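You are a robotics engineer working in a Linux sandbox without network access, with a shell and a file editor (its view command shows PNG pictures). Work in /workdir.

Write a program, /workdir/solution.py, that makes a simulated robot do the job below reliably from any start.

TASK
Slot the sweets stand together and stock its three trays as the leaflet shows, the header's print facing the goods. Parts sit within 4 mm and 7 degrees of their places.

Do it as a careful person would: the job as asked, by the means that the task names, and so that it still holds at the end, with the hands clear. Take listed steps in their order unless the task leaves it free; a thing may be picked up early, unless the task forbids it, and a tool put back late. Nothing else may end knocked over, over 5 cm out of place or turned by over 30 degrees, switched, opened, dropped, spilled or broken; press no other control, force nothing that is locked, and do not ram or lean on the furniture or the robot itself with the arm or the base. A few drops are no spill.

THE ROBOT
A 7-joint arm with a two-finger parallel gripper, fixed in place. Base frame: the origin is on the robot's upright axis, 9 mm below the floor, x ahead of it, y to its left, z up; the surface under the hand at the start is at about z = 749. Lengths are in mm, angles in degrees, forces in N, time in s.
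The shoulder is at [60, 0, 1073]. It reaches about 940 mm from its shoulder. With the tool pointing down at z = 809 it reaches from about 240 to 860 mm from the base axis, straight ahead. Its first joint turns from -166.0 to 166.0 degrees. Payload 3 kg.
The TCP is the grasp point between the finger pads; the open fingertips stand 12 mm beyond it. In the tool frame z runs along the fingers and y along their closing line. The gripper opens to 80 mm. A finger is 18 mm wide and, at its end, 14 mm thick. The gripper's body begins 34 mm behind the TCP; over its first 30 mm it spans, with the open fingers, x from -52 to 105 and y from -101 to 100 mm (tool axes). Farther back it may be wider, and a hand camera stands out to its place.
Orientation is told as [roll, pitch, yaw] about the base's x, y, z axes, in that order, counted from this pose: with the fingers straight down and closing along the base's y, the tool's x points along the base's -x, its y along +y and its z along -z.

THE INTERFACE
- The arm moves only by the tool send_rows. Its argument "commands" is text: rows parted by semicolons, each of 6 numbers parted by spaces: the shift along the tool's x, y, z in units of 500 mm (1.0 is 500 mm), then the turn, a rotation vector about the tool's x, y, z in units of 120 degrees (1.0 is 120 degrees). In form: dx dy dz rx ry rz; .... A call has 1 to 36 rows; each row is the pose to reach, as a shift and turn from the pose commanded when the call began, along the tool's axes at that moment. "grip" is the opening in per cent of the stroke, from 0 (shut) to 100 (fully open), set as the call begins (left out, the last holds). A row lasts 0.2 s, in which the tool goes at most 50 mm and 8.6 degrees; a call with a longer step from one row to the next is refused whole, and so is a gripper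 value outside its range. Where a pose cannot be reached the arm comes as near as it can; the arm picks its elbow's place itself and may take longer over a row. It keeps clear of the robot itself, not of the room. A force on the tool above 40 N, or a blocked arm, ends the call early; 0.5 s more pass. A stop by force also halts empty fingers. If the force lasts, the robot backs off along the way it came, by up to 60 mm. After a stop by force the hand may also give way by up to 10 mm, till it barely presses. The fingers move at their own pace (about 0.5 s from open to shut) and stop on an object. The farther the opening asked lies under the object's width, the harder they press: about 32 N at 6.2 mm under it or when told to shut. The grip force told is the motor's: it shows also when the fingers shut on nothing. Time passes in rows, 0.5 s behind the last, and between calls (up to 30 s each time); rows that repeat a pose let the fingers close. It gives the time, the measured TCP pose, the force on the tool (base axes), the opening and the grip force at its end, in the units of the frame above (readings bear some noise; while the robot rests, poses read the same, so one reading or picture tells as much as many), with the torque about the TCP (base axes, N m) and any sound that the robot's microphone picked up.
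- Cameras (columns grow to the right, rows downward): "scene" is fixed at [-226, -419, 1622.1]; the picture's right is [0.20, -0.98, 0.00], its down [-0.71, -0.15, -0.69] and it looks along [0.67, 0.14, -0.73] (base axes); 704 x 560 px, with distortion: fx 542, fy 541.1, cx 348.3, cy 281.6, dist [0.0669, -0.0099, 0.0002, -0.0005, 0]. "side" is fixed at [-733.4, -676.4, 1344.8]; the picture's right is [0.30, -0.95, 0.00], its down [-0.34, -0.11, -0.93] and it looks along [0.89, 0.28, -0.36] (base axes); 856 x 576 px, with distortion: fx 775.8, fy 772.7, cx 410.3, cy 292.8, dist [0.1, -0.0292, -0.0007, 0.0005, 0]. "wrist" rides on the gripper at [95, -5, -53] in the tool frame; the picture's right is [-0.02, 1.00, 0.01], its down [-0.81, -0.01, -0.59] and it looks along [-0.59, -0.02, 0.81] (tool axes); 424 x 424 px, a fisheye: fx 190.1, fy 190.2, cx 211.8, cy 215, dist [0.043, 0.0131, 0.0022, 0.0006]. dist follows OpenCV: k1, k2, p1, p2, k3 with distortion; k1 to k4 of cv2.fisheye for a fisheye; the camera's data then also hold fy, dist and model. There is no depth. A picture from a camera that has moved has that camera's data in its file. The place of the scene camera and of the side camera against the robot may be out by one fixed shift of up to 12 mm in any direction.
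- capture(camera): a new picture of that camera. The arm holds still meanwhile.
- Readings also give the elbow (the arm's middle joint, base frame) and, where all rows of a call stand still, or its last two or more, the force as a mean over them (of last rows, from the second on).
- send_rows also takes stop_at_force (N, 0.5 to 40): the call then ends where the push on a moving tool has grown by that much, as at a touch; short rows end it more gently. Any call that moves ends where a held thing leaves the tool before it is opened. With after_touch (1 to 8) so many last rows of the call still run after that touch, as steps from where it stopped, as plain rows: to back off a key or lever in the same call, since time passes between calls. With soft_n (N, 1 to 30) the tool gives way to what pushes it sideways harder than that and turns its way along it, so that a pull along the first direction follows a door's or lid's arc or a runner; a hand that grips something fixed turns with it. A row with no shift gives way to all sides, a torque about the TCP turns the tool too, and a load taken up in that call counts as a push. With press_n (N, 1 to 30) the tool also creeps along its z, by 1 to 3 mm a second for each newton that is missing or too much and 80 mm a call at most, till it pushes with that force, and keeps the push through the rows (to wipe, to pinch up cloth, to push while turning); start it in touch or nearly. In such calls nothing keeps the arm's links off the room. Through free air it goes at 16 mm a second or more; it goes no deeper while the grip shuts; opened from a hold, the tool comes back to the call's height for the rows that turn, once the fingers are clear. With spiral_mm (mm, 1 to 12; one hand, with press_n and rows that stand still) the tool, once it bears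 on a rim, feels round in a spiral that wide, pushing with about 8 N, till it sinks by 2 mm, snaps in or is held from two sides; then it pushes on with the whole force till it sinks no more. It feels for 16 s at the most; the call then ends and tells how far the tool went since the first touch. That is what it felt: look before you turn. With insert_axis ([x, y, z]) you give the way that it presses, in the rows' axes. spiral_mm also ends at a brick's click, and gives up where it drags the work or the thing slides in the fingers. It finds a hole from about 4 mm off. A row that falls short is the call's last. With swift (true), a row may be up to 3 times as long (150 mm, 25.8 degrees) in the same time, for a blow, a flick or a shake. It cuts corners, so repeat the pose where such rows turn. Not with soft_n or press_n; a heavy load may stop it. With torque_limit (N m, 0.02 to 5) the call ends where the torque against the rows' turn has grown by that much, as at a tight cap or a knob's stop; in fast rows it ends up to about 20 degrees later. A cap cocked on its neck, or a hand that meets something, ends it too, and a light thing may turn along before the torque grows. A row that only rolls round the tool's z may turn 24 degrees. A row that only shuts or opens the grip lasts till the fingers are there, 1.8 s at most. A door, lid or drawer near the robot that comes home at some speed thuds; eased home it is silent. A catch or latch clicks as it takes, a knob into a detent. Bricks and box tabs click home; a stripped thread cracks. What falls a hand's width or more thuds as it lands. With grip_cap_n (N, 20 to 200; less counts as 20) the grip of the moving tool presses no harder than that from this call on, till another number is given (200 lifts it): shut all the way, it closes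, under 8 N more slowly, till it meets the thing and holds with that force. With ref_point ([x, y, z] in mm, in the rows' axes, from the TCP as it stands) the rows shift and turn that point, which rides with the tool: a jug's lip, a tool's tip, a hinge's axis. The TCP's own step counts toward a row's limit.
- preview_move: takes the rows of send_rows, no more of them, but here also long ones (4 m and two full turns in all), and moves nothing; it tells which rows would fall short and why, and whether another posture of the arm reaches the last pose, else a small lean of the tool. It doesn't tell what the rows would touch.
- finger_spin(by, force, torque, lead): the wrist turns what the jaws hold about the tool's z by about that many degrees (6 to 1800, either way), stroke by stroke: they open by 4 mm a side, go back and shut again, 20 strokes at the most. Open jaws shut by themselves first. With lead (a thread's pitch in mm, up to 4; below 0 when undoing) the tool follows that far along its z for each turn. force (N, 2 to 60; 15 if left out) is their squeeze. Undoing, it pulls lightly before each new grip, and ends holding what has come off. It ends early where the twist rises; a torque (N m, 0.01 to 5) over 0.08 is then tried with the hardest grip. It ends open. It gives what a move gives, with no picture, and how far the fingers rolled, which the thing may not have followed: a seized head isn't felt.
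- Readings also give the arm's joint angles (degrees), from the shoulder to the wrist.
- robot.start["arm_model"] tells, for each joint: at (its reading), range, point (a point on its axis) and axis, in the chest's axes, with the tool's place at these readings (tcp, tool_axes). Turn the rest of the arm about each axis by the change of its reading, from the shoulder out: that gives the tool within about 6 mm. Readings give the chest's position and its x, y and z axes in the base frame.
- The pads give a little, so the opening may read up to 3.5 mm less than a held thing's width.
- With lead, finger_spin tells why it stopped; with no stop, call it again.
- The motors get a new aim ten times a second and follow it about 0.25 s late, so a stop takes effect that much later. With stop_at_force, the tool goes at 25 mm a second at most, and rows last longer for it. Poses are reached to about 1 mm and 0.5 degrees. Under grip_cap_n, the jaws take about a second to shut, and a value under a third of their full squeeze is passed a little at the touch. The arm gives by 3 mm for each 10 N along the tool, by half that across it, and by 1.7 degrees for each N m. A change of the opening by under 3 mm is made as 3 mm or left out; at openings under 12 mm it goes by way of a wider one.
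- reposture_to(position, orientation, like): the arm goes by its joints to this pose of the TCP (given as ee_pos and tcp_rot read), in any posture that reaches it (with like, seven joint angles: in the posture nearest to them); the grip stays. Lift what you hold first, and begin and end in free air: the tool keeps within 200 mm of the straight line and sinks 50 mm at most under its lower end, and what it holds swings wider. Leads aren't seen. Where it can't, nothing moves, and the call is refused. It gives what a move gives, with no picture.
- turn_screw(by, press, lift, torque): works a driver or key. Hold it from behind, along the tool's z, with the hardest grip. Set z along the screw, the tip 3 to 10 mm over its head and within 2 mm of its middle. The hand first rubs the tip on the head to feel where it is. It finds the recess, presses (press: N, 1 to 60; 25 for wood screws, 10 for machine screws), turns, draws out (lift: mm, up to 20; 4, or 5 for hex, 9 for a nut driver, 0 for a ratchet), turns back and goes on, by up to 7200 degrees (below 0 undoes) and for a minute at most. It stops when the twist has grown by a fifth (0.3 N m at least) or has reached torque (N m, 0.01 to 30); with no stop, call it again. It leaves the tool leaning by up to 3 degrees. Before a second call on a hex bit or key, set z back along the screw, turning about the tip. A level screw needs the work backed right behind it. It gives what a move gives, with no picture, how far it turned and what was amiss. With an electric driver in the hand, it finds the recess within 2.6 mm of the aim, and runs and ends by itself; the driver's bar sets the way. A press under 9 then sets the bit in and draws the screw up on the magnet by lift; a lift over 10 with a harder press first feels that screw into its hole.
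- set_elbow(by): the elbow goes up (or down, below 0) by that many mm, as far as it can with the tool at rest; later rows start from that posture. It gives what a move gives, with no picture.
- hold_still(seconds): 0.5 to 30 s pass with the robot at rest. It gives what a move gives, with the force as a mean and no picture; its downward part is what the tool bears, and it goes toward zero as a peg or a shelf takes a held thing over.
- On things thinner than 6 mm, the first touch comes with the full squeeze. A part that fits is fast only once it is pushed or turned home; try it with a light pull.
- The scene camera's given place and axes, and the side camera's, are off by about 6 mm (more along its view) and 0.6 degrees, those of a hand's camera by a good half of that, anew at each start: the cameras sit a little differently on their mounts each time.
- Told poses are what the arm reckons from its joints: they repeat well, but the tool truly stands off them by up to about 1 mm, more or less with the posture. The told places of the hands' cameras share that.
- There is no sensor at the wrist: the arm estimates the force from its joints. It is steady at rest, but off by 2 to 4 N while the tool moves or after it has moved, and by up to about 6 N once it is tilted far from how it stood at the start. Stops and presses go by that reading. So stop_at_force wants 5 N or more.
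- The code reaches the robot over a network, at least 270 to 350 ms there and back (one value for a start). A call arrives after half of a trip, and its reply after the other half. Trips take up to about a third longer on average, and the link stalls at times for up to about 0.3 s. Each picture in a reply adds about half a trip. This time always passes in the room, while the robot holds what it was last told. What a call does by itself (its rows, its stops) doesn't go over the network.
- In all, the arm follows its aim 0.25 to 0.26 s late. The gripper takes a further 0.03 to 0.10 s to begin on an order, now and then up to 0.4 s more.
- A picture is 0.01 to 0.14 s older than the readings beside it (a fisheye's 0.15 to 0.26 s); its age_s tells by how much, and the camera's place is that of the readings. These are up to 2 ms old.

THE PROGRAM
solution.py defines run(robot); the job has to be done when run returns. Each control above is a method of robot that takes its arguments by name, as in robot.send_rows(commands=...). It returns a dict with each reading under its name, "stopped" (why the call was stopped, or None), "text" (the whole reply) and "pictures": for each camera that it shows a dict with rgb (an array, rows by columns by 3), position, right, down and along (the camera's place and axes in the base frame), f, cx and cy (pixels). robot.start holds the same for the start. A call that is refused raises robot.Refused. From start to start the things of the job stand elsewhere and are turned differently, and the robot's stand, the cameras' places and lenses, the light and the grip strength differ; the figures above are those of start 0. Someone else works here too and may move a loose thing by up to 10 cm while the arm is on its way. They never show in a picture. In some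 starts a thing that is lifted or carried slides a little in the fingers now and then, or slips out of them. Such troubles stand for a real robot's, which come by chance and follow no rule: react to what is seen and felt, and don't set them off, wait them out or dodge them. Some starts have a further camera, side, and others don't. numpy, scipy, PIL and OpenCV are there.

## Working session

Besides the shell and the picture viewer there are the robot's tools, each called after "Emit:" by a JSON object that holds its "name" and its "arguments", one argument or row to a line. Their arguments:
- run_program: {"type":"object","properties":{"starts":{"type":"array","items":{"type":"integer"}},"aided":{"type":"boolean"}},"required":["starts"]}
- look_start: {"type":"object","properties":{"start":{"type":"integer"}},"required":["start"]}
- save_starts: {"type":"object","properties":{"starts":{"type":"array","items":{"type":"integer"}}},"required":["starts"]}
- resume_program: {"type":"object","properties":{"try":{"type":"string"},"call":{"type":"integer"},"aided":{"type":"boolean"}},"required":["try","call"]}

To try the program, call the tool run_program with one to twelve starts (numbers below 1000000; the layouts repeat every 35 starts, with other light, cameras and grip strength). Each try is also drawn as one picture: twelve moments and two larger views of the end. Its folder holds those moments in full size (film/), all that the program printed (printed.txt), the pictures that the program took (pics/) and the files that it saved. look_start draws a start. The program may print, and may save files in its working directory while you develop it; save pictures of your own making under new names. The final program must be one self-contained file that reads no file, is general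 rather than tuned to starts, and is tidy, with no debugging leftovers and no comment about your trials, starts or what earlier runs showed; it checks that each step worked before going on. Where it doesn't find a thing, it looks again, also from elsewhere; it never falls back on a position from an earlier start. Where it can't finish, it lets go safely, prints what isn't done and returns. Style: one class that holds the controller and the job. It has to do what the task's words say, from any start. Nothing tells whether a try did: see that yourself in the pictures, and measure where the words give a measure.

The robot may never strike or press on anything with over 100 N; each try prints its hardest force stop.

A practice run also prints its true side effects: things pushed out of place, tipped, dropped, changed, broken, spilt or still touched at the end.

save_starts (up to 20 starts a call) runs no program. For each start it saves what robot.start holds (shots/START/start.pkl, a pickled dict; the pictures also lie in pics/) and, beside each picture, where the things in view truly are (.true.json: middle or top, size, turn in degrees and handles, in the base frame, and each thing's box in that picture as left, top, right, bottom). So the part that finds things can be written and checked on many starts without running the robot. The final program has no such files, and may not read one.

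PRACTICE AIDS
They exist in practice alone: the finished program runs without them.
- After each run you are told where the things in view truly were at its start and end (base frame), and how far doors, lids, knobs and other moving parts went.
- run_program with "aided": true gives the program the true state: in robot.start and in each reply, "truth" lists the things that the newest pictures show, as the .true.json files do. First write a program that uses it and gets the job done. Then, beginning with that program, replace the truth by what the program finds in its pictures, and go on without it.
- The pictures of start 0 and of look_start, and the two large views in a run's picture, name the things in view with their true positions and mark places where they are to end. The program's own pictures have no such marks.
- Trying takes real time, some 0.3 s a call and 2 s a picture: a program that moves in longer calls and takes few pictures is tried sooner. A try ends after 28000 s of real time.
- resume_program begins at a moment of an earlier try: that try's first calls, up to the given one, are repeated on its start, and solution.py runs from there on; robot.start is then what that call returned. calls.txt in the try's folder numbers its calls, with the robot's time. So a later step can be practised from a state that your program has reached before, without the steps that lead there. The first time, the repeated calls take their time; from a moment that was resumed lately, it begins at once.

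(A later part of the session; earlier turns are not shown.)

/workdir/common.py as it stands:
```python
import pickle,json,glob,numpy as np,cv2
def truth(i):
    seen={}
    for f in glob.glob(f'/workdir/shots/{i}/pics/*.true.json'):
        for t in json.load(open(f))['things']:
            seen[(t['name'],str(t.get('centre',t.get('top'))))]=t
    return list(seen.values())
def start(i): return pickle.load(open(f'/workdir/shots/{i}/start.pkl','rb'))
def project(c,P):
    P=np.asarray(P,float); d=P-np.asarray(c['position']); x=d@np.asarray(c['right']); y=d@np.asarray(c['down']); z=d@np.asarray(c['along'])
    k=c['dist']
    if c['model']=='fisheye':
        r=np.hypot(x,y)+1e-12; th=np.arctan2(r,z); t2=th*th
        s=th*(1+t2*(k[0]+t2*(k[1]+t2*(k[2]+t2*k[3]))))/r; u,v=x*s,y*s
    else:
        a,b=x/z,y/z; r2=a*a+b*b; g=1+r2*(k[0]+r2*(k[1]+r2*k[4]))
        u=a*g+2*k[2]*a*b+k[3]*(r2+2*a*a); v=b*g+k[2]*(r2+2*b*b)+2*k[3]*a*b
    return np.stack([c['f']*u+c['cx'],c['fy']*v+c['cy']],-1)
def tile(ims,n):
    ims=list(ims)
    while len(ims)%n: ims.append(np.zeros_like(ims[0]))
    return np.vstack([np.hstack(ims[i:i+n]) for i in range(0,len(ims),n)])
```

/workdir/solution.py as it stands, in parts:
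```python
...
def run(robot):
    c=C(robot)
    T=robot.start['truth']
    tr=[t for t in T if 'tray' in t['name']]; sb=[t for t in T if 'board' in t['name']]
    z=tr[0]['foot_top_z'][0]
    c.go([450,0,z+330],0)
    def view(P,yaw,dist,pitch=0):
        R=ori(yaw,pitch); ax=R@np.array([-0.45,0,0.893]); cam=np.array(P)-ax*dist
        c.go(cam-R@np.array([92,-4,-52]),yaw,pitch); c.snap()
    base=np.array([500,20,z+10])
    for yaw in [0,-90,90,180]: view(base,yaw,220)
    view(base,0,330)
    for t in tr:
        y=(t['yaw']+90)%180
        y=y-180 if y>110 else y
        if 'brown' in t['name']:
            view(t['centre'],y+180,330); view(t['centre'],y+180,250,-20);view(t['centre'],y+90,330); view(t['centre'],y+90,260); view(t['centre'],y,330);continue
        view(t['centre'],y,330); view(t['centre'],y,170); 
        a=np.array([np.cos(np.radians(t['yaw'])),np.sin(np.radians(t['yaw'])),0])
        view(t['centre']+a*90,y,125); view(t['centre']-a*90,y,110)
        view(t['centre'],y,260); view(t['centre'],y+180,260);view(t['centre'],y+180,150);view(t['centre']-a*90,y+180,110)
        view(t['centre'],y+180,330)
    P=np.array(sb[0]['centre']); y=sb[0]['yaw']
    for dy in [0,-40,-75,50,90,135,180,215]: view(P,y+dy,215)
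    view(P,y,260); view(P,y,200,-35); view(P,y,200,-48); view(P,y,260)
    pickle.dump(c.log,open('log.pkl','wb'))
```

View /workdir/v/a.png

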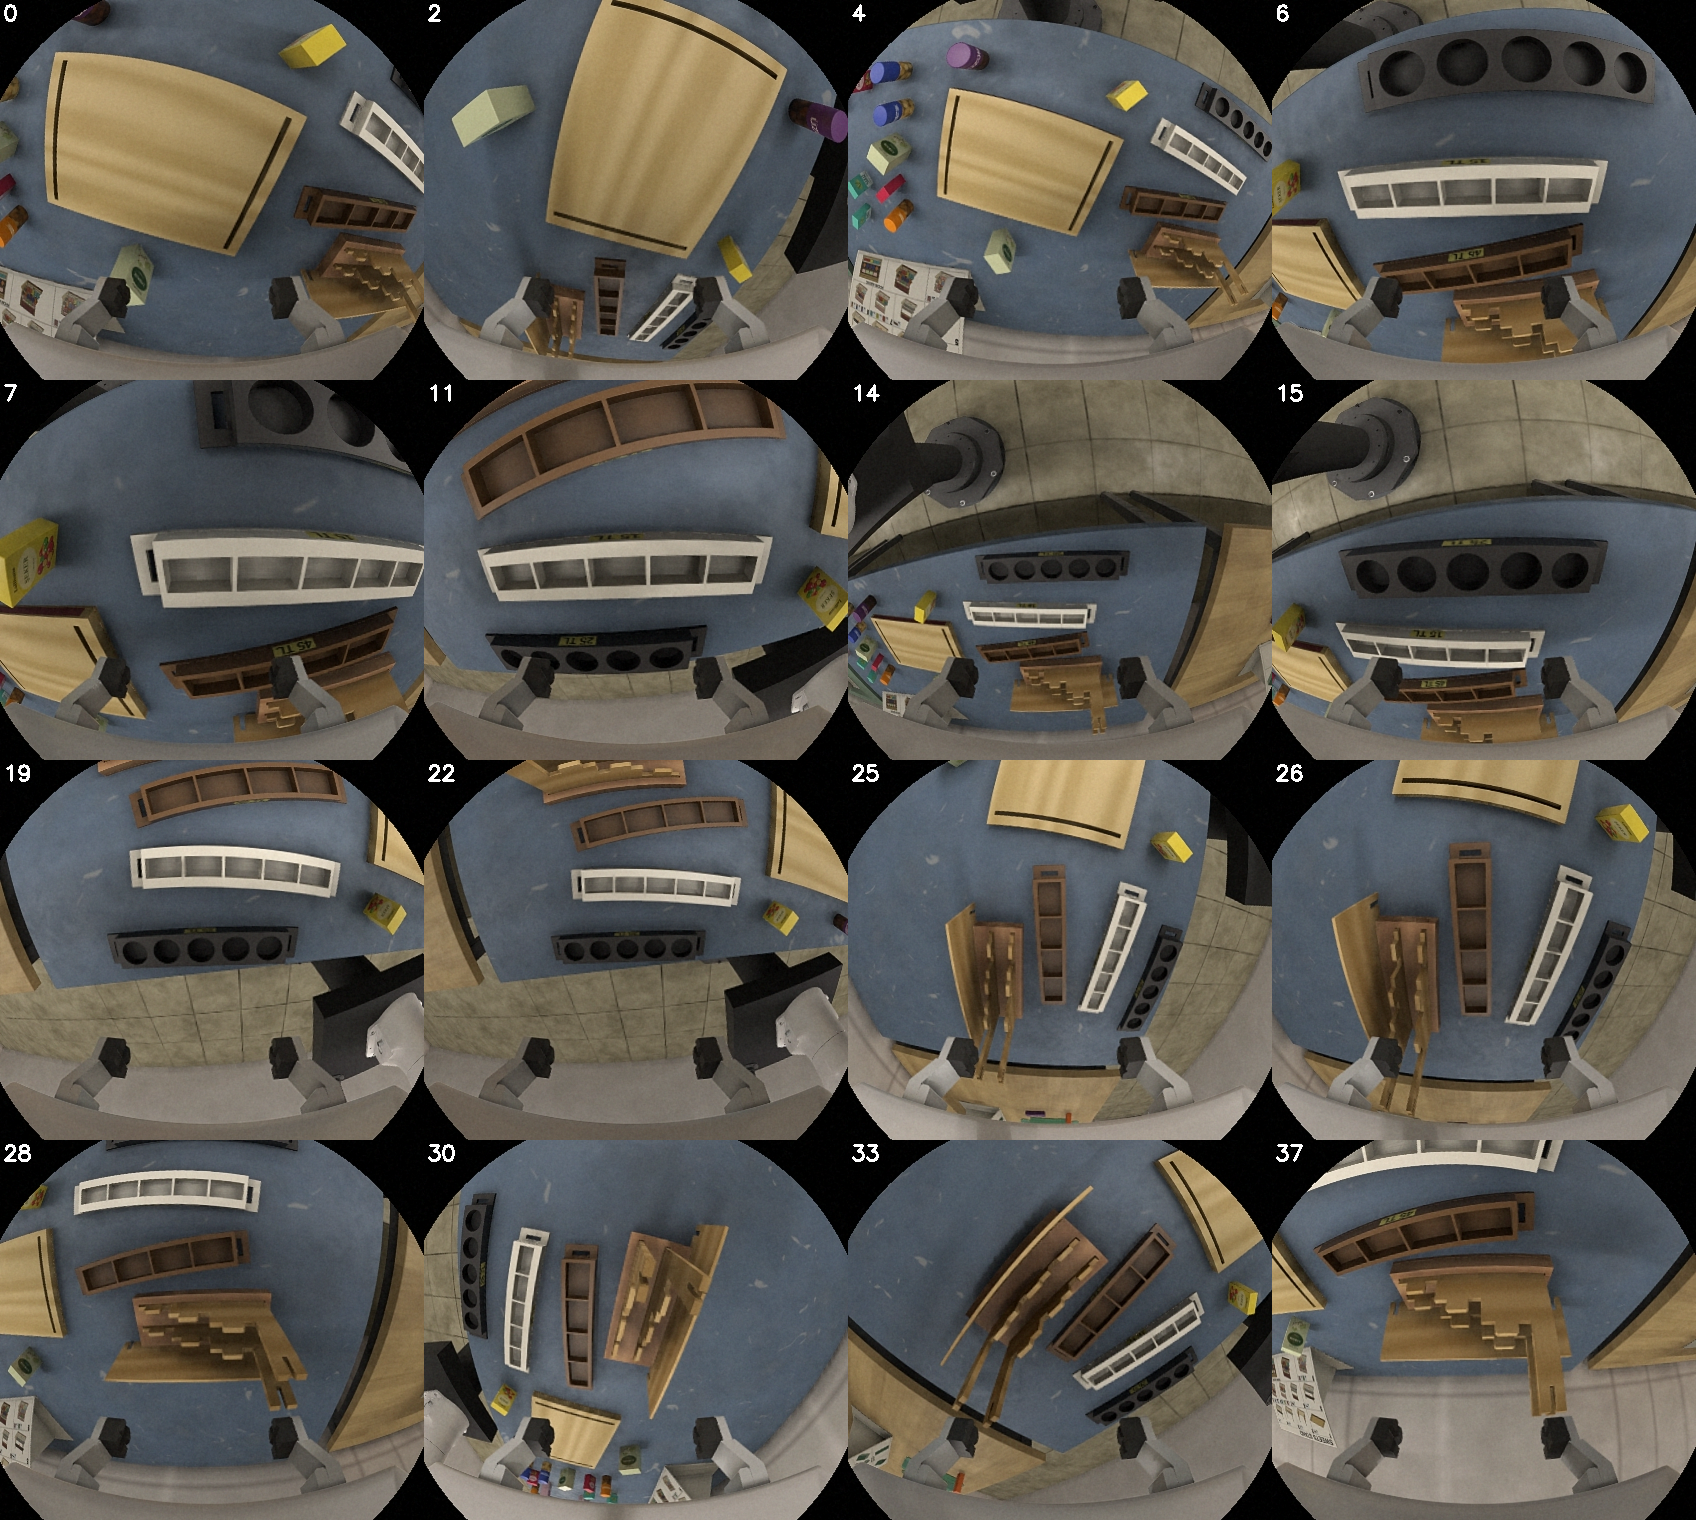

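```bash
cd /workdir; cat >> common.py <<'E'
def rz(a):
    a=np.radians(a);c,s=np.cos(a),np.sin(a);return np.array([[c,-s,0],[s,c,0],[0,0,1]])
def rect(c,o,u,v,ur,vr,res=4,grid=10,gain=1):
    us=np.arange(ur[0],ur[1],1/res);vs=np.arange(vr[1],vr[0],-1/res)
    P=np.array(o)+us[None,:,None]*np.array(u)+vs[:,None,None]*np.array(v)
    m=project(c,P).astype(np.float32)
    im=cv2.remap(c['rgb'],m[...,0],m[...,1],cv2.INTER_CUBIC)[...,::-1]
    im=np.clip(im*float(gain),0,255).astype(np.uint8).copy()
    if grid:
        for a in range(int(np.ceil(ur[0]/grid))*grid,int(ur[1]),grid):
            x=int((a-ur[0])*res); 
            if a%(2*grid)==0: cv2.putText(im,str(a),(x-10,12),0,.4,(255,255,255),1)
            for b in range(int(np.ceil(vr[0]/grid))*grid,int(vr[1]),grid):
                y=int((vr[1]-b)*res); cv2.circle(im,(x,y),1,(0,0,255),-1)
        for b in range(int(np.ceil(vr[0]/grid))*grid,int(vr[1]),grid):
            if b%(2*grid)==0: cv2.putText(im,str(b),(0,int((vr[1]-b)*res)+4),0,.4,(255,255,255),1)
    return im
E
python3 - <<'E'
from common import *
import collections
S=collections.defaultdict(list)
for i in range(35):
    T={t['name']:t for t in truth(i)}
    L=T['white stand tray']['size'][0]
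    for n,t in T.items(): S[n].append(np.array(t['size'])/L*258)
    sb=[t for t in truth(i) if 'board' in t['name']]
    S['gap'].append([np.linalg.norm(np.subtract(sb[0]['centre'],sb[1]['centre']))/L*258,(sb[0]['foot_top_z'][0]-T['white stand tray']['foot_top_z'][0])/L*258,0])
for n in S: print(n,np.mean(S[n],0).round(2),np.std(S[n],0).round(2))
L=[b['pictures']['wrist'] for a,b in pickle.load(open('runs/004_start2/log.pkl','rb'))]
R=rz(-14)
a=rect(L[37],np.array([615,308,741])-R[:,0]*3,-R[:,1],[0,0,1],(-110,110),(-15,185))
b=rect(L[38],np.array([615,308,741])+R[:,0]*63,-R[:,1],[0,0,1],(-146.6,146.6),(-15,251.6),3)
R=rz(-111)
c=rect(L[10],[451,300,756],R[:,0],R[:,1],(-146.6,146.6),(-35,35),6)
d=rect(L[10],[451,300,740],R[:,0],R[:,1],(-146.6,146.6),(-35,35),6)
cv2.imwrite('v/a.png',np.vstack([np.hstack([a,b]),c,d]))
E
```

```text
side board [  5.98 171.9  171.9 ] [0.15 0.37 0.37]
white stand tray [258.    45.82  20.14] [0.   0.3  0.27]
mint gum pack [38.28 21.05 57.4 ] [0.29 0.28 0.29]
lemon drop pack [38.28 21.05 57.4 ] [0.29 0.28 0.29]
cherry drop pack [38.28 21.05 57.4 ] [0.29 0.28 0.29]
black stand tray [258.    45.82  20.14] [0.   0.3  0.27]
hazelnut tube [32.71 32.71 72.61] [0.26 0.26 0.31]
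peanut tube [32.71 32.71 72.61] [0.26 0.26 0.31]
raisin tube [32.71 32.71 72.61] [0.26 0.26 0.31]
brown stand tray [258.    45.82  20.14] [0.   0.3  0.27]
rose delight pack [48.69 30.63 71.7 ] [0.26 0.27 0.31]
gap [33.55  4.84  0.  ] [0.34 0.34 0.  ]
```

View /workdir/v/a.png

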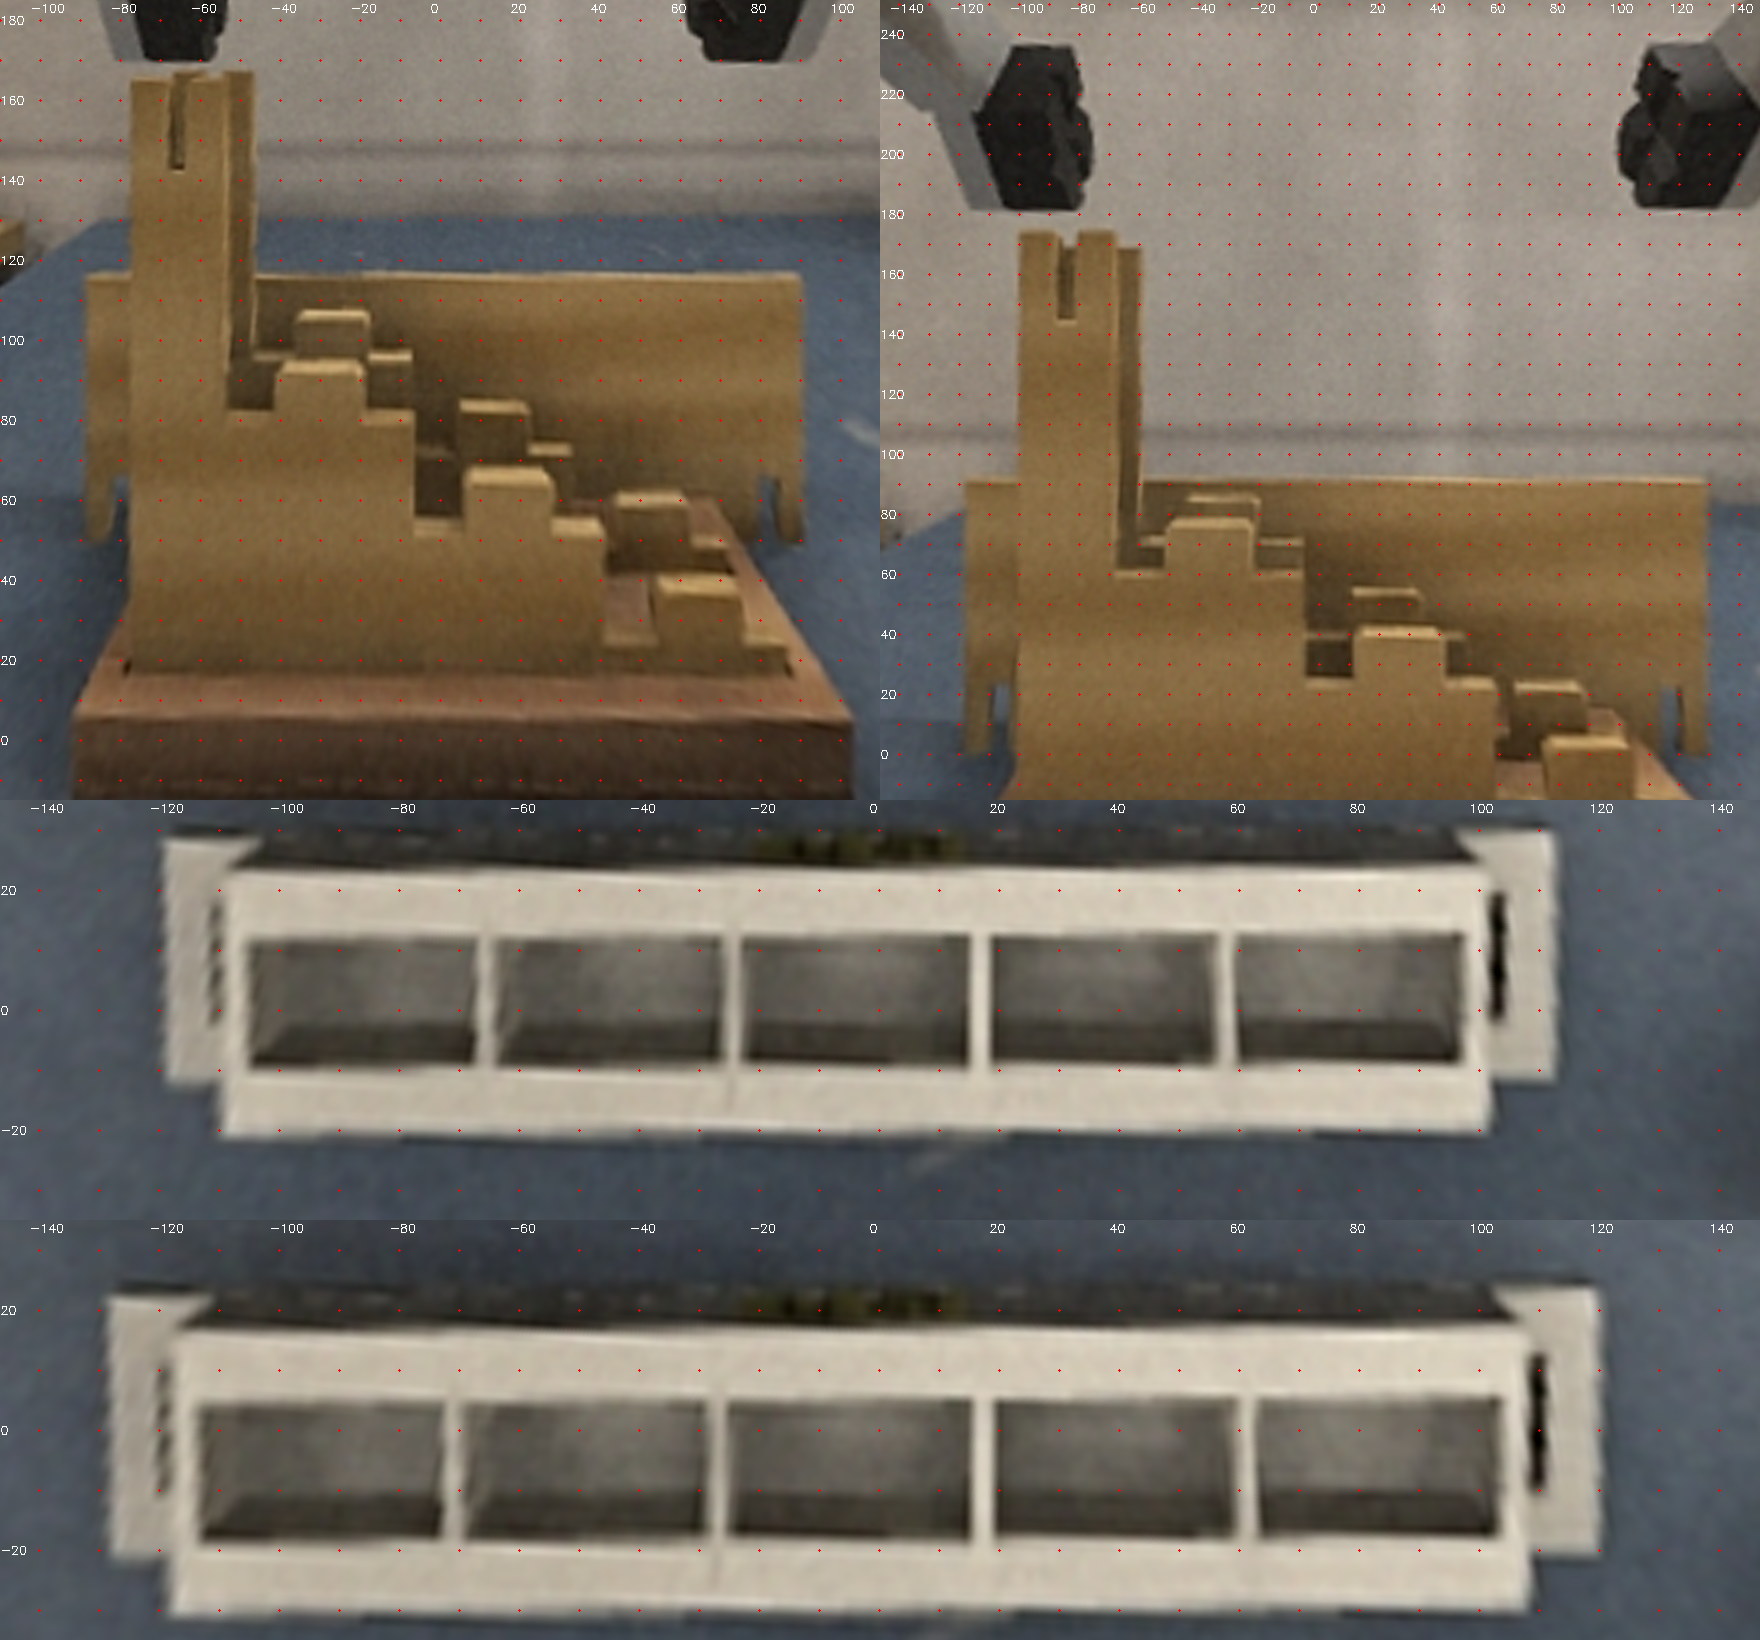

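```bash
cd /workdir; cat > meas.py <<'E'
from common import *
from scipy.spatial.transform import Rotation as Rot
from scipy.spatial import cKDTree
import itertools
def body(adds,cuts=(),rings=(),step=2.0):
    allb=np.array(list(adds)+list(cuts),float).reshape(-1,3,2)
    G=[np.unique(allb[:,k].round(4)) for k in range(3)]
    mid=np.stack(np.meshgrid(*[(g[1:]+g[:-1])/2 for g in G],indexing='ij'),-1)
    occ=np.zeros(mid.shape[:3],bool)
    for i,b in enumerate(allb):
        occ[((mid>b[:,0])&(mid<b[:,1])).all(-1)]=i<len(adds)
    pts=[];tan=[];ids=[]
    pad=np.pad(occ,1).astype(int)
    for k in range(3):
        a,b=[j for j in range(3) if j!=k]
        cr=np.abs(np.diff(np.diff(np.moveaxis(pad,k,2),axis=0),axis=1))>0
        d=np.diff(cr.astype(int),axis=2)
        for (i,j,s),(_,_,e) in zip(np.argwhere(d>0),np.argwhere(d<0)):
            lo,hi=G[k][s]+1.5,G[k][e]-1.5
            if hi<lo: continue
            n=max(1,int((hi-lo)/step))
            for t in lo+(np.arange(n)+.5)/n*(hi-lo):
                p=np.zeros(3);p[a]=G[a][i];p[b]=G[b][j];p[k]=t;pts.append(p);tan.append(np.eye(3)[k]);ids.append([(('xyz'[a],G[a][i]),np.eye(3)[a]),(('xyz'[b],G[b][j]),np.eye(3)[b])])
    for x,y,z,r in rings:
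        for t in np.linspace(0,2*np.pi,40,endpoint=False):
            c,s=np.cos(t),np.sin(t);pts.append([x+r*c,y+r*s,z]);tan.append([-s,c,0]);ids.append([(('cx',x),np.eye(3)[0]),(('cy',y),np.eye(3)[1]),(('z',z),np.eye(3)[2]),(('r',r),np.array([c,s,0]))])
    boxes=[];left=occ.copy()
    while left.any():
        lo=np.argwhere(left)[0];hi=lo+1
        for k in range(3):
            while hi[k]<occ.shape[k]:
                hi[k]+=1
                if not occ[lo[0]:hi[0],lo[1]:hi[1],lo[2]:hi[2]].all(): hi[k]-=1;break
        left[lo[0]:hi[0],lo[1]:hi[1],lo[2]:hi[2]]=False
        boxes.append([[G[k][lo[k]],G[k][hi[k]]] for k in range(3)])
    return dict(pts=np.array(pts),tan=np.array(tan),ids=ids,boxes=np.array(boxes))
def B(x,y,w,l,z0,z1): return [x-w/2,x+w/2,y-l/2,y+l/2,z0,z1]
def hidden(C,X,objs,s):
    h=np.zeros(len(X),bool)
    for o in objs:
        c=(C-o['p'])@o['R']/s; x=(X-o['p'])@o['R']/s; d=c-x; inv=1/np.where(abs(d)<1e-9,1e-9,d)
        for b in o['m']['boxes']:
            t0=(b[:,0]+.05-x)*inv;t1=(b[:,1]-.05-x)*inv
            h|=np.maximum(np.minimum(t0,t1).max(1),0)<np.minimum(np.maximum(t0,t1).min(1),1)
    return h
def camof(c,cal):
    A=np.stack([c['right'],c['down'],c['along']],1); c=dict(c); c['position']=c['position']+A@cal[:3]
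    A2=A@Rot.from_rotvec(cal[3:6]).as_matrix(); c['right'],c['down'],c['along']=A2.T; c['A']=A2; return c
def match(c,img,o,objs,s,rad,crowd=2.5,ymax=265):
    X=o['p']+s*o['m']['pts']@o['R'].T; T=o['m']['tan']@o['R'].T
    uv=project(c,X); ok=(uv>4).all(1)&(uv[:,0]<419)&((uv[:,1]<ymax)|((uv[:,1]<335)&(abs(uv[:,0]-200)<65)))&(np.hypot(*(uv-212).T)<228)
    idx=np.flatnonzero(ok)
    if len(idx)<5: return None
    idx=idx[~hidden(c['position'],X[idx],objs,s)]
    if len(idx)<5: return None
    X,T,uv=X[idx],T[idx],uv[idx]
    J=np.stack([project(c,X+e*.01)-uv for e in np.eye(3)],-1)/.01
    t=np.einsum('nij,nj->ni',J,T); ln=np.linalg.norm(t,axis=1); t/=ln[:,None]+1e-9; n=t[:,::-1]*[1,-1]
    g=np.einsum('ni,nij->nj',n,J)
    keep=np.ones(len(X),bool)
    if crowd:
        pr=cKDTree(uv).query_pairs(crowd+1,output_type='ndarray')
        dd=np.abs(((uv[pr[:,0]]-uv[pr[:,1]])*n[pr[:,0]]).sum(1)); bad=pr[(dd>.3)&(dd<crowd)]; keep[bad.ravel()]=False
    off=np.arange(-rad-1.5,rad+1.51,.5)
    m=(uv[:,None]+off[None,:,None]*n[:,None]).astype(np.float32)
    pf=sum(cv2.remap(img,m+(t*k)[:,None].astype(np.float32),None,cv2.INTER_CUBIC) for k in(-1,0,1))/3
    gr=np.linalg.norm(pf[:,2:]-pf[:,:-2],axis=2); off=off[2:-2]
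    l,mid,r=gr[:,:-2],gr[:,1:-1],gr[:,2:]
    sc=np.where((mid>=l)&(mid>r),np.sqrt(mid)*np.exp(-.5*(off/(rad*.7))**2),0); j=sc.argmax(1); i=np.arange(len(j))
    l,mid,r=l[i,j],mid[i,j],r[i,j]
    res=off[j]+.25*(r-l)/np.maximum(2*mid-l-r,1e-6)
    w=np.clip((mid-3)/10,0,1)*(sc.max(1)>0)*keep*np.minimum(1,ln*2/2)
    return dict(idx=idx,X=X,uv=uv,n=n,g=g,res=np.where(w>0,res,0),w=w)
def solve(pics,objs,s,cal,z,rads,free=False,verbose=True,perview=False,fixs=False):
    imgs=[cv2.GaussianBlur(c['rgb'].astype(np.float32),(0,0),.5) for c in pics]
    for rad in rads:
        N=8+3*len(objs); keys={}
        rows=[]
        for vi,(c0,img) in enumerate(zip(pics,imgs)):
            c=camof(c0,cal)
            for k,o in enumerate(objs):
                m=match(c,img,o,objs,s,rad)
                if m is None: continue
                Jm=np.zeros((len(m['w']),N+(250 if free else 0)+(6*len(pics) if perview else 0)),np.float32); g=m['g'];X=m['X']
                Jm[:,0:3]=-g@c['A']; Jm[:,3:6]=-np.cross(X-c['position'],g)@c['A']; Jm[:,6]=(g*(X-o['p'])).sum(1)/s+g[:,2]*o['h']; Jm[:,7]=g[:,2]
                Jm[:,8+3*k:10+3*k]=g[:,:2]; Jm[:,10+3*k]=np.cross(X-o['p'],g)[:,2]
                if perview: Jm[:,Jm.shape[1]-6*len(pics)+6*vi:][:,:6]=Jm[:,:6]
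                if free:
                    gl=g@o['R']*s
                    for r,ii in enumerate(m['idx']):
                        for key,dv in o['m']['ids'][ii]: Jm[r,N+keys.setdefault((o['name'],)+key,len(keys))]+=gl[r]@dv
                rows.append((Jm,m['res'],m['w']))
        J=np.vstack([r[0] for r in rows]);res=np.concatenate([r[1] for r in rows]);w0=np.concatenate([r[2] for r in rows])
        import scipy.sparse as sp
        J=sp.csr_matrix(J).astype(float)
        pr=np.r_[np.full(3,1/9),np.full(3,1/.006**2),1e12 if free or fixs else 1e2,1e-3,np.full(N-8,1e-3),np.full(250 if free else 0,.5),np.tile([30,30,30,1e7,1e7,1e7],len(pics) if perview else 0)]
        x=np.zeros(J.shape[1])
        for it in range(6):
            e=res-J@x; w=w0/(1+(e/(rad*.2))**2)
            H=(J.T@J.multiply(w[:,None])).toarray()+np.diag(pr); b=J.T@(w*res); b[:6]-=pr[:6]*cal; x=np.linalg.solve(H,b)
        if verbose: print(rad,'n',int(w0.sum()),'med',np.median(abs(e[w0>.5])).round(3),'cal',(cal+x[:6])[:3].round(2),np.degrees((cal+x[:6])[3:]).round(2),'s',round(s+x[6],4),'z',round(z+x[7],2))
        if perview: print((x[-6*len(pics):].reshape(-1,6)*[1,1,1,57,57,57]).std(0).round(2))
        if free:
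            cur=None
            for key in sorted(keys):
                if H[N+keys[key],N+keys[key]]<3: continue
                if key[:2]!=cur: cur=key[:2]; print('\n',*cur,end=': ')
                print('%g>%.2f'%(key[2],key[2]+x[N+keys[key]]),end=' ')
            print(); break
        cal=cal+x[:6]; s+=x[6]; z+=x[7]
        for k,o in enumerate(objs):
            o['p']=np.r_[o['p'][:2]+x[8+3*k:10+3*k],z+o['h']*s]; o['R']=rz(np.degrees(x[10+3*k]))@o['R']
    return s,cal,z
def draw(c0,objs,s,cal,f=2):
    c=camof(c0,cal); im=cv2.resize(c['rgb'][...,::-1],None,fx=f,fy=f,interpolation=cv2.INTER_CUBIC)
    for o in objs:
        m=match(c,c['rgb'].astype(np.float32),o,objs,s,2)
        if m is None: continue
        for p in m['uv']:
            x,y=np.round((p+.5)*f-.5).astype(int); im[y,x]=(0,255,0)
    return im
# x: depth (front is -x), y: across
def tray(pockets=(),rings=()):
    return body([B(0,0,48,234,0,21),B(0,0,48,270,0,4)],[B(0,123,26,8,0,4),B(0,-123,26,8,0,4)]+list(pockets),rings)
M=dict(
 white=tray([B(0,45.5*i,24,42,4,21) for i in range(-2,3)]),
 brown=tray([B(0,56.5*(i-1.5),34,53,4,21) for i in range(4)]),
 black=tray([],[(0,45*i,21,18) for i in range(-2,3)]),
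 board=body([[-90,90,-3,3,0,27],[-39,90,-3,3,0,57],[12,90,-3,3,0,87],[64,90,-3,3,0,180],B(-63,0,24,6,0,41),B(-12,0,24,6,0,71),B(39,0,24,6,0,101)],[B(77,0,5,6,156,180)]),
 header=body([B(0,0,4,270,0,96)],[B(0,123,4,7,0,24),B(0,-123,4,7,0,24)]),
 base=body([B(0,0,200,270,0,16)],[B(0,123,182,7,4,16),B(0,-123,182,7,4,16)]),
 rack=body([B(0,0,200,100,0,22)]))
def obj(n,x,y,yaw,h,z): return dict(name=n,m=M[n],p=np.array([x,y,z+h],float),R=rz(yaw),h=h)
E
python3 - <<'E'
from meas import *
L=[b['pictures']['wrist'] for a,b in pickle.load(open('runs/004_start2/log.pkl','rb'))]
z=736;s=.937
objs=[obj('white',451,300,-21,0,z),obj('black',373,376,-18,0,z),obj('brown',542,263,-7,0,z),obj('board',615,308,76,5,z),obj('board',647,300,76,5,z),obj('header',678,292,-14,5,z),obj('rack',647,300,76,0,z)]
s,cal,z=solve(L,objs,s,np.zeros(6),z,[8,6,4,3,2])
for o in objs: print(o['name'],o['p'].round(1),np.degrees(np.arctan2(o['R'][1,0],o['R'][0,0])).round(2))
pickle.dump((s,cal,z,objs),open('fit2.pkl','wb'))
a=rect(camof(L[4],cal),[500,20,z+15],[1,0,0],[0,1,0],(-212,212),(-212,212),2,20)
cv2.imwrite('v/a.png',tile([draw(L[i],objs,s,cal) for i in [6,26,37]]+[a],2))
E
```

```text
8 n 46267 med 0.542 cal [ 2.14 -0.44 -5.1 ] [-0.51  0.4  -0.02] s 0.9317 z 736.65
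6 n 45271 med 0.309 cal [ 2.8  -0.48 -5.65] [-0.56  0.38 -0.05] s 0.932 z 736.79
4 n 44769 med 0.273 cal [ 2.94 -0.43 -5.68] [-0.55  0.36 -0.06] s 0.9323 z 736.79
3 n 44455 med 0.262 cal [ 2.99 -0.42 -5.69] [-0.55  0.35 -0.06] s 0.9325 z 736.77
2 n 44209 med 0.252 cal [ 3.05 -0.41 -5.7 ] [-0.55  0.34 -0.06] s 0.9327 z 736.77
white [450.6 299.4 736.8] -20.66
black [373.2 376.2 736.8] -17.78
brown [542.  262.9 736.8] -7.46
board [614.7 308.  741.4] 75.89
board [646.5 300.1 741.4] 75.85
header [678.2 291.7 741.4] -13.9
rack [646.4 299.8 736.8] 75.99
```

View /workdir/v/a.png

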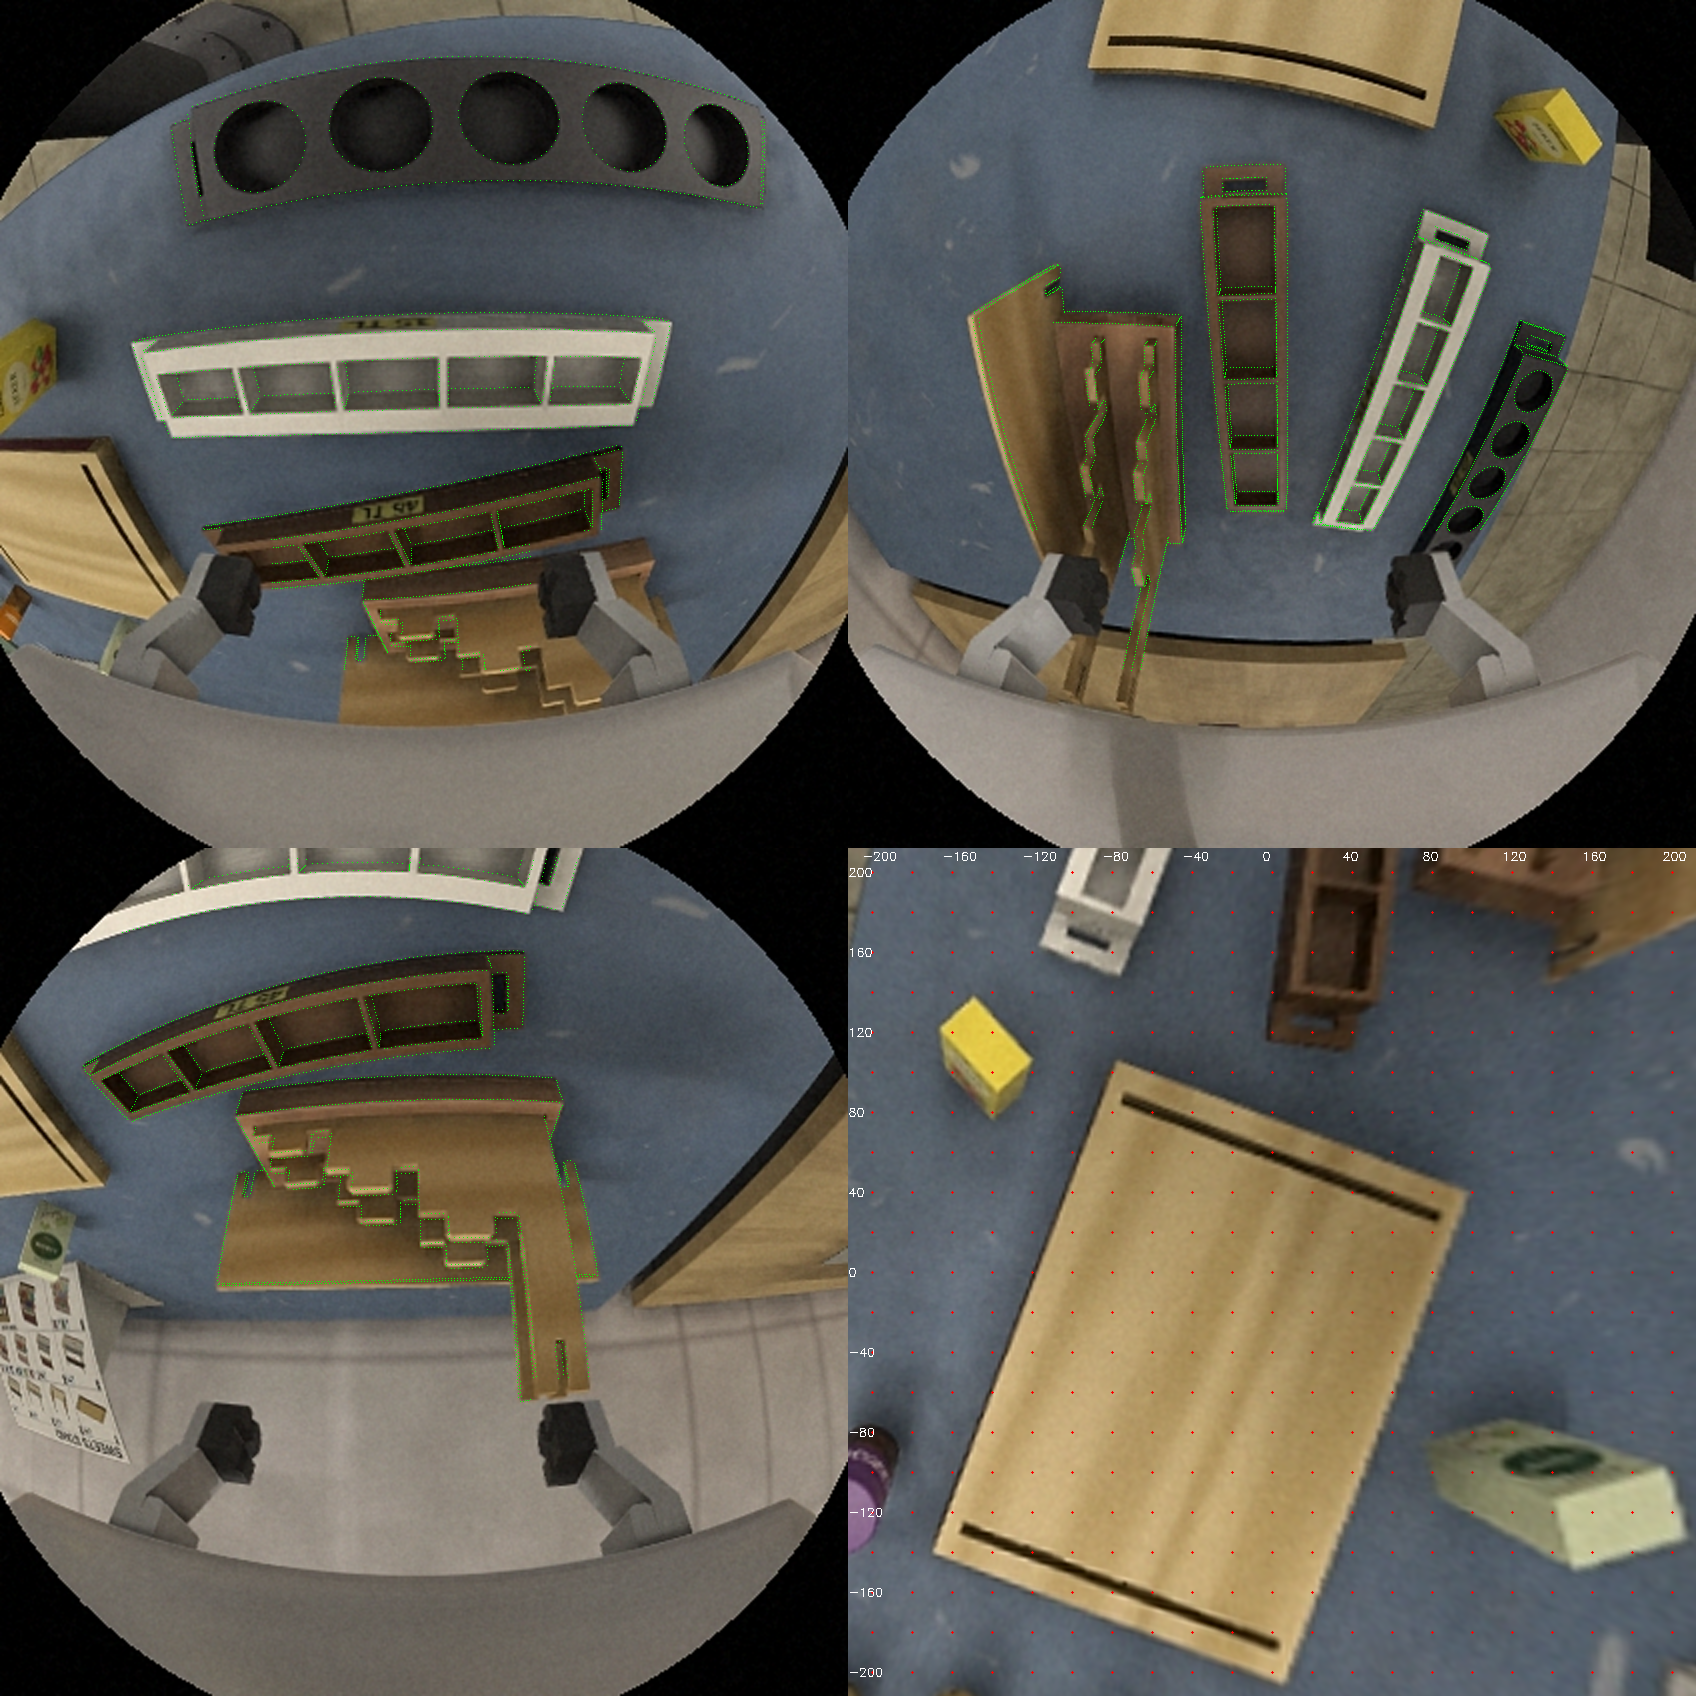

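```bash
cd /workdir; python3 - <<'E'
from meas import *
L=[b['pictures']['wrist'] for a,b in pickle.load(open('runs/004_start2/log.pkl','rb'))]
s,cal,z,objs=pickle.load(open('fit2.pkl','rb'))
M['base']=body([B(0,0,200,282,0,16)],[B(0,123,182,7,4,16),B(0,-123,182,7,4,16)])
M['header']=body([B(0,0,4,270,0,100)],[B(0,123,4,7,0,24),B(0,-123,4,7,0,24)])
objs.append(obj('base',465,-30,-20.6,0,z))
for o in objs:o['m']=M[o['name']]
s,cal,z=solve(L,objs,.935,cal,z,[4,3,2],fixs=True)
solve(L,objs,s,cal,z,[2],free=True,perview=True)
for o in objs: print(o['name'],o['p'].round(1),np.degrees(np.arctan2(o['R'][1,0],o['R'][0,0])).round(2))
pickle.dump((s,cal,z,objs),open('fit2b.pkl','wb'))
O={o['name']:o for o in objs}; O['board']=objs[3]
def rr(i,n,p,u,v,ur,vr,res):
    o=O[n]; return rect(camof(L[i],cal),o['p']+o['R']@np.array(p)*s,o['R']@np.array(u)*s,o['R']@np.array(v)*s,ur,vr,res,5,1.3)
X,Y,Z=np.eye(3)
cv2.imwrite('v/a.png',tile([rr(38,'board',[77,-3,165],X,Z,(-22,22),(-22,22),10),rr(38,'board',[39,-3,95],X,Z,(-22,22),(-22,22),10),rr(38,'header',[-2,-123,15],Y,Z,(-22,22),(-22,22),10),rr(0,'base',[-85,123,16],X,Y,(-22,22),(-22,22),10),
 rr(26,'white',[0,-123,4],X,Y,(-22,22),(-22,22),10),rr(7,'black',[0,-123,4],X,Y,(-22,22),(-22,22),10),rr(7,'white',[0,-91,21],X,Y,(-27.5,27.5),(-27.5,27.5),8),rr(6,'black',[0,0,21],X,Y,(-22,22),(-22,22),10)],4))
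E
```

```text
4 n 52605 med 0.271 cal [ 2.95 -0.37 -5.7 ] [-0.53  0.35 -0.07] s 0.935 z 736.75
3 n 52238 med 0.262 cal [ 2.97 -0.34 -5.7 ] [-0.53  0.35 -0.08] s 0.935 z 736.76
2 n 51966 med 0.254 cal [ 3.   -0.33 -5.71] [-0.53  0.34 -0.08] s 0.935 z 736.75
2 n 51948 med 0.13 cal [ 3.08 -0.12 -5.81] [-0.5   0.33 -0.1 ] s 0.935 z 736.81
[0.14 0.16 0.11 0.01 0.01 0.01]

 base x: -100>-100.02 100>99.89 
 base y: -141>-139.96 -126.5>-125.32 -119.5>-118.85 119.5>118.82 126.5>125.27 141>140.05 
 base z: 0>-0.05 4>5.28 16>17.67 
 black cx: 0>0.04 
 black cy: -90>-89.96 -45>-45.01 0>0.10 45>45.13 90>90.22 
 black r: 18>17.98 
 black x: -24>-23.88 -13>-12.80 13>12.79 24>23.85 
 black y: -135>-135.03 -117>-116.22 117>115.94 135>135.19 
 black z: 0>0.35 4>4.82 21>20.93 
 board x: -90>-90.52 -39>-39.39 -24>-24.16 12>12.53 27>26.87 51>50.81 64>64.74 74.5>75.24 79.5>79.94 90>90.41 
 board y: -3>-2.93 3>2.93 
 board z: 27>25.66 41>39.57 57>55.71 71>69.72 87>85.89 101>99.94 180>180.26 
 brown x: -24>-23.89 -17>-17.20 -13>-12.66 17>17.08 24>23.79 
 brown y: -135>-134.78 -127>-125.77 -117>-115.45 -111.25>-110.62 -58.25>-57.35 -54.75>-54.65 -1.75>-1.40 1.75>1.45 54.75>54.67 58.25>57.47 111.25>110.77 117>115.84 119>117.96 127>125.85 135>135.03 
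 brown z: 0>0.14 4>5.07 21>20.64 
 header x: -2>-1.96 2>1.96 
 header y: -135>-135.12 -126.5>-125.80 -119.5>-118.72 119.5>118.41 135>134.77 
 header z: 0>0.16 100>99.70 
 rack x: -100>-100.03 100>100.03 
 rack y: -50>-49.96 50>49.96 
 rack z: 0>0.05 22>22.56 
 white x: -24>-23.87 -13>-12.63 -12>-12.01 12>12.15 13>12.29 24>24.06 
 white y: -135>-134.94 -127>-125.91 -117>-115.58 -112>-111.20 -70>-69.08 -66.5>-66.21 -24.5>-24.08 -21>-21.21 21>21.05 24.5>23.93 66.5>66.09 70>69.01 112>111.17 117>116.29 127>125.76 135>134.92 
 white z: 0>0.84 4>5.15 21>20.83 
white [450.6 299.5 736.8] -20.64
black [373.2 376.2 736.8] -17.76
brown [542.  262.9 736.8] -7.46
board [614.7 307.8 741.4] 75.89
board [646.4 299.9 741.4] 75.86
header [678.3 291.9 741.4] -14.0
rack [646.5 300.  736.8] 76.03
base [463.3 -31.  736.8] -20.5
```

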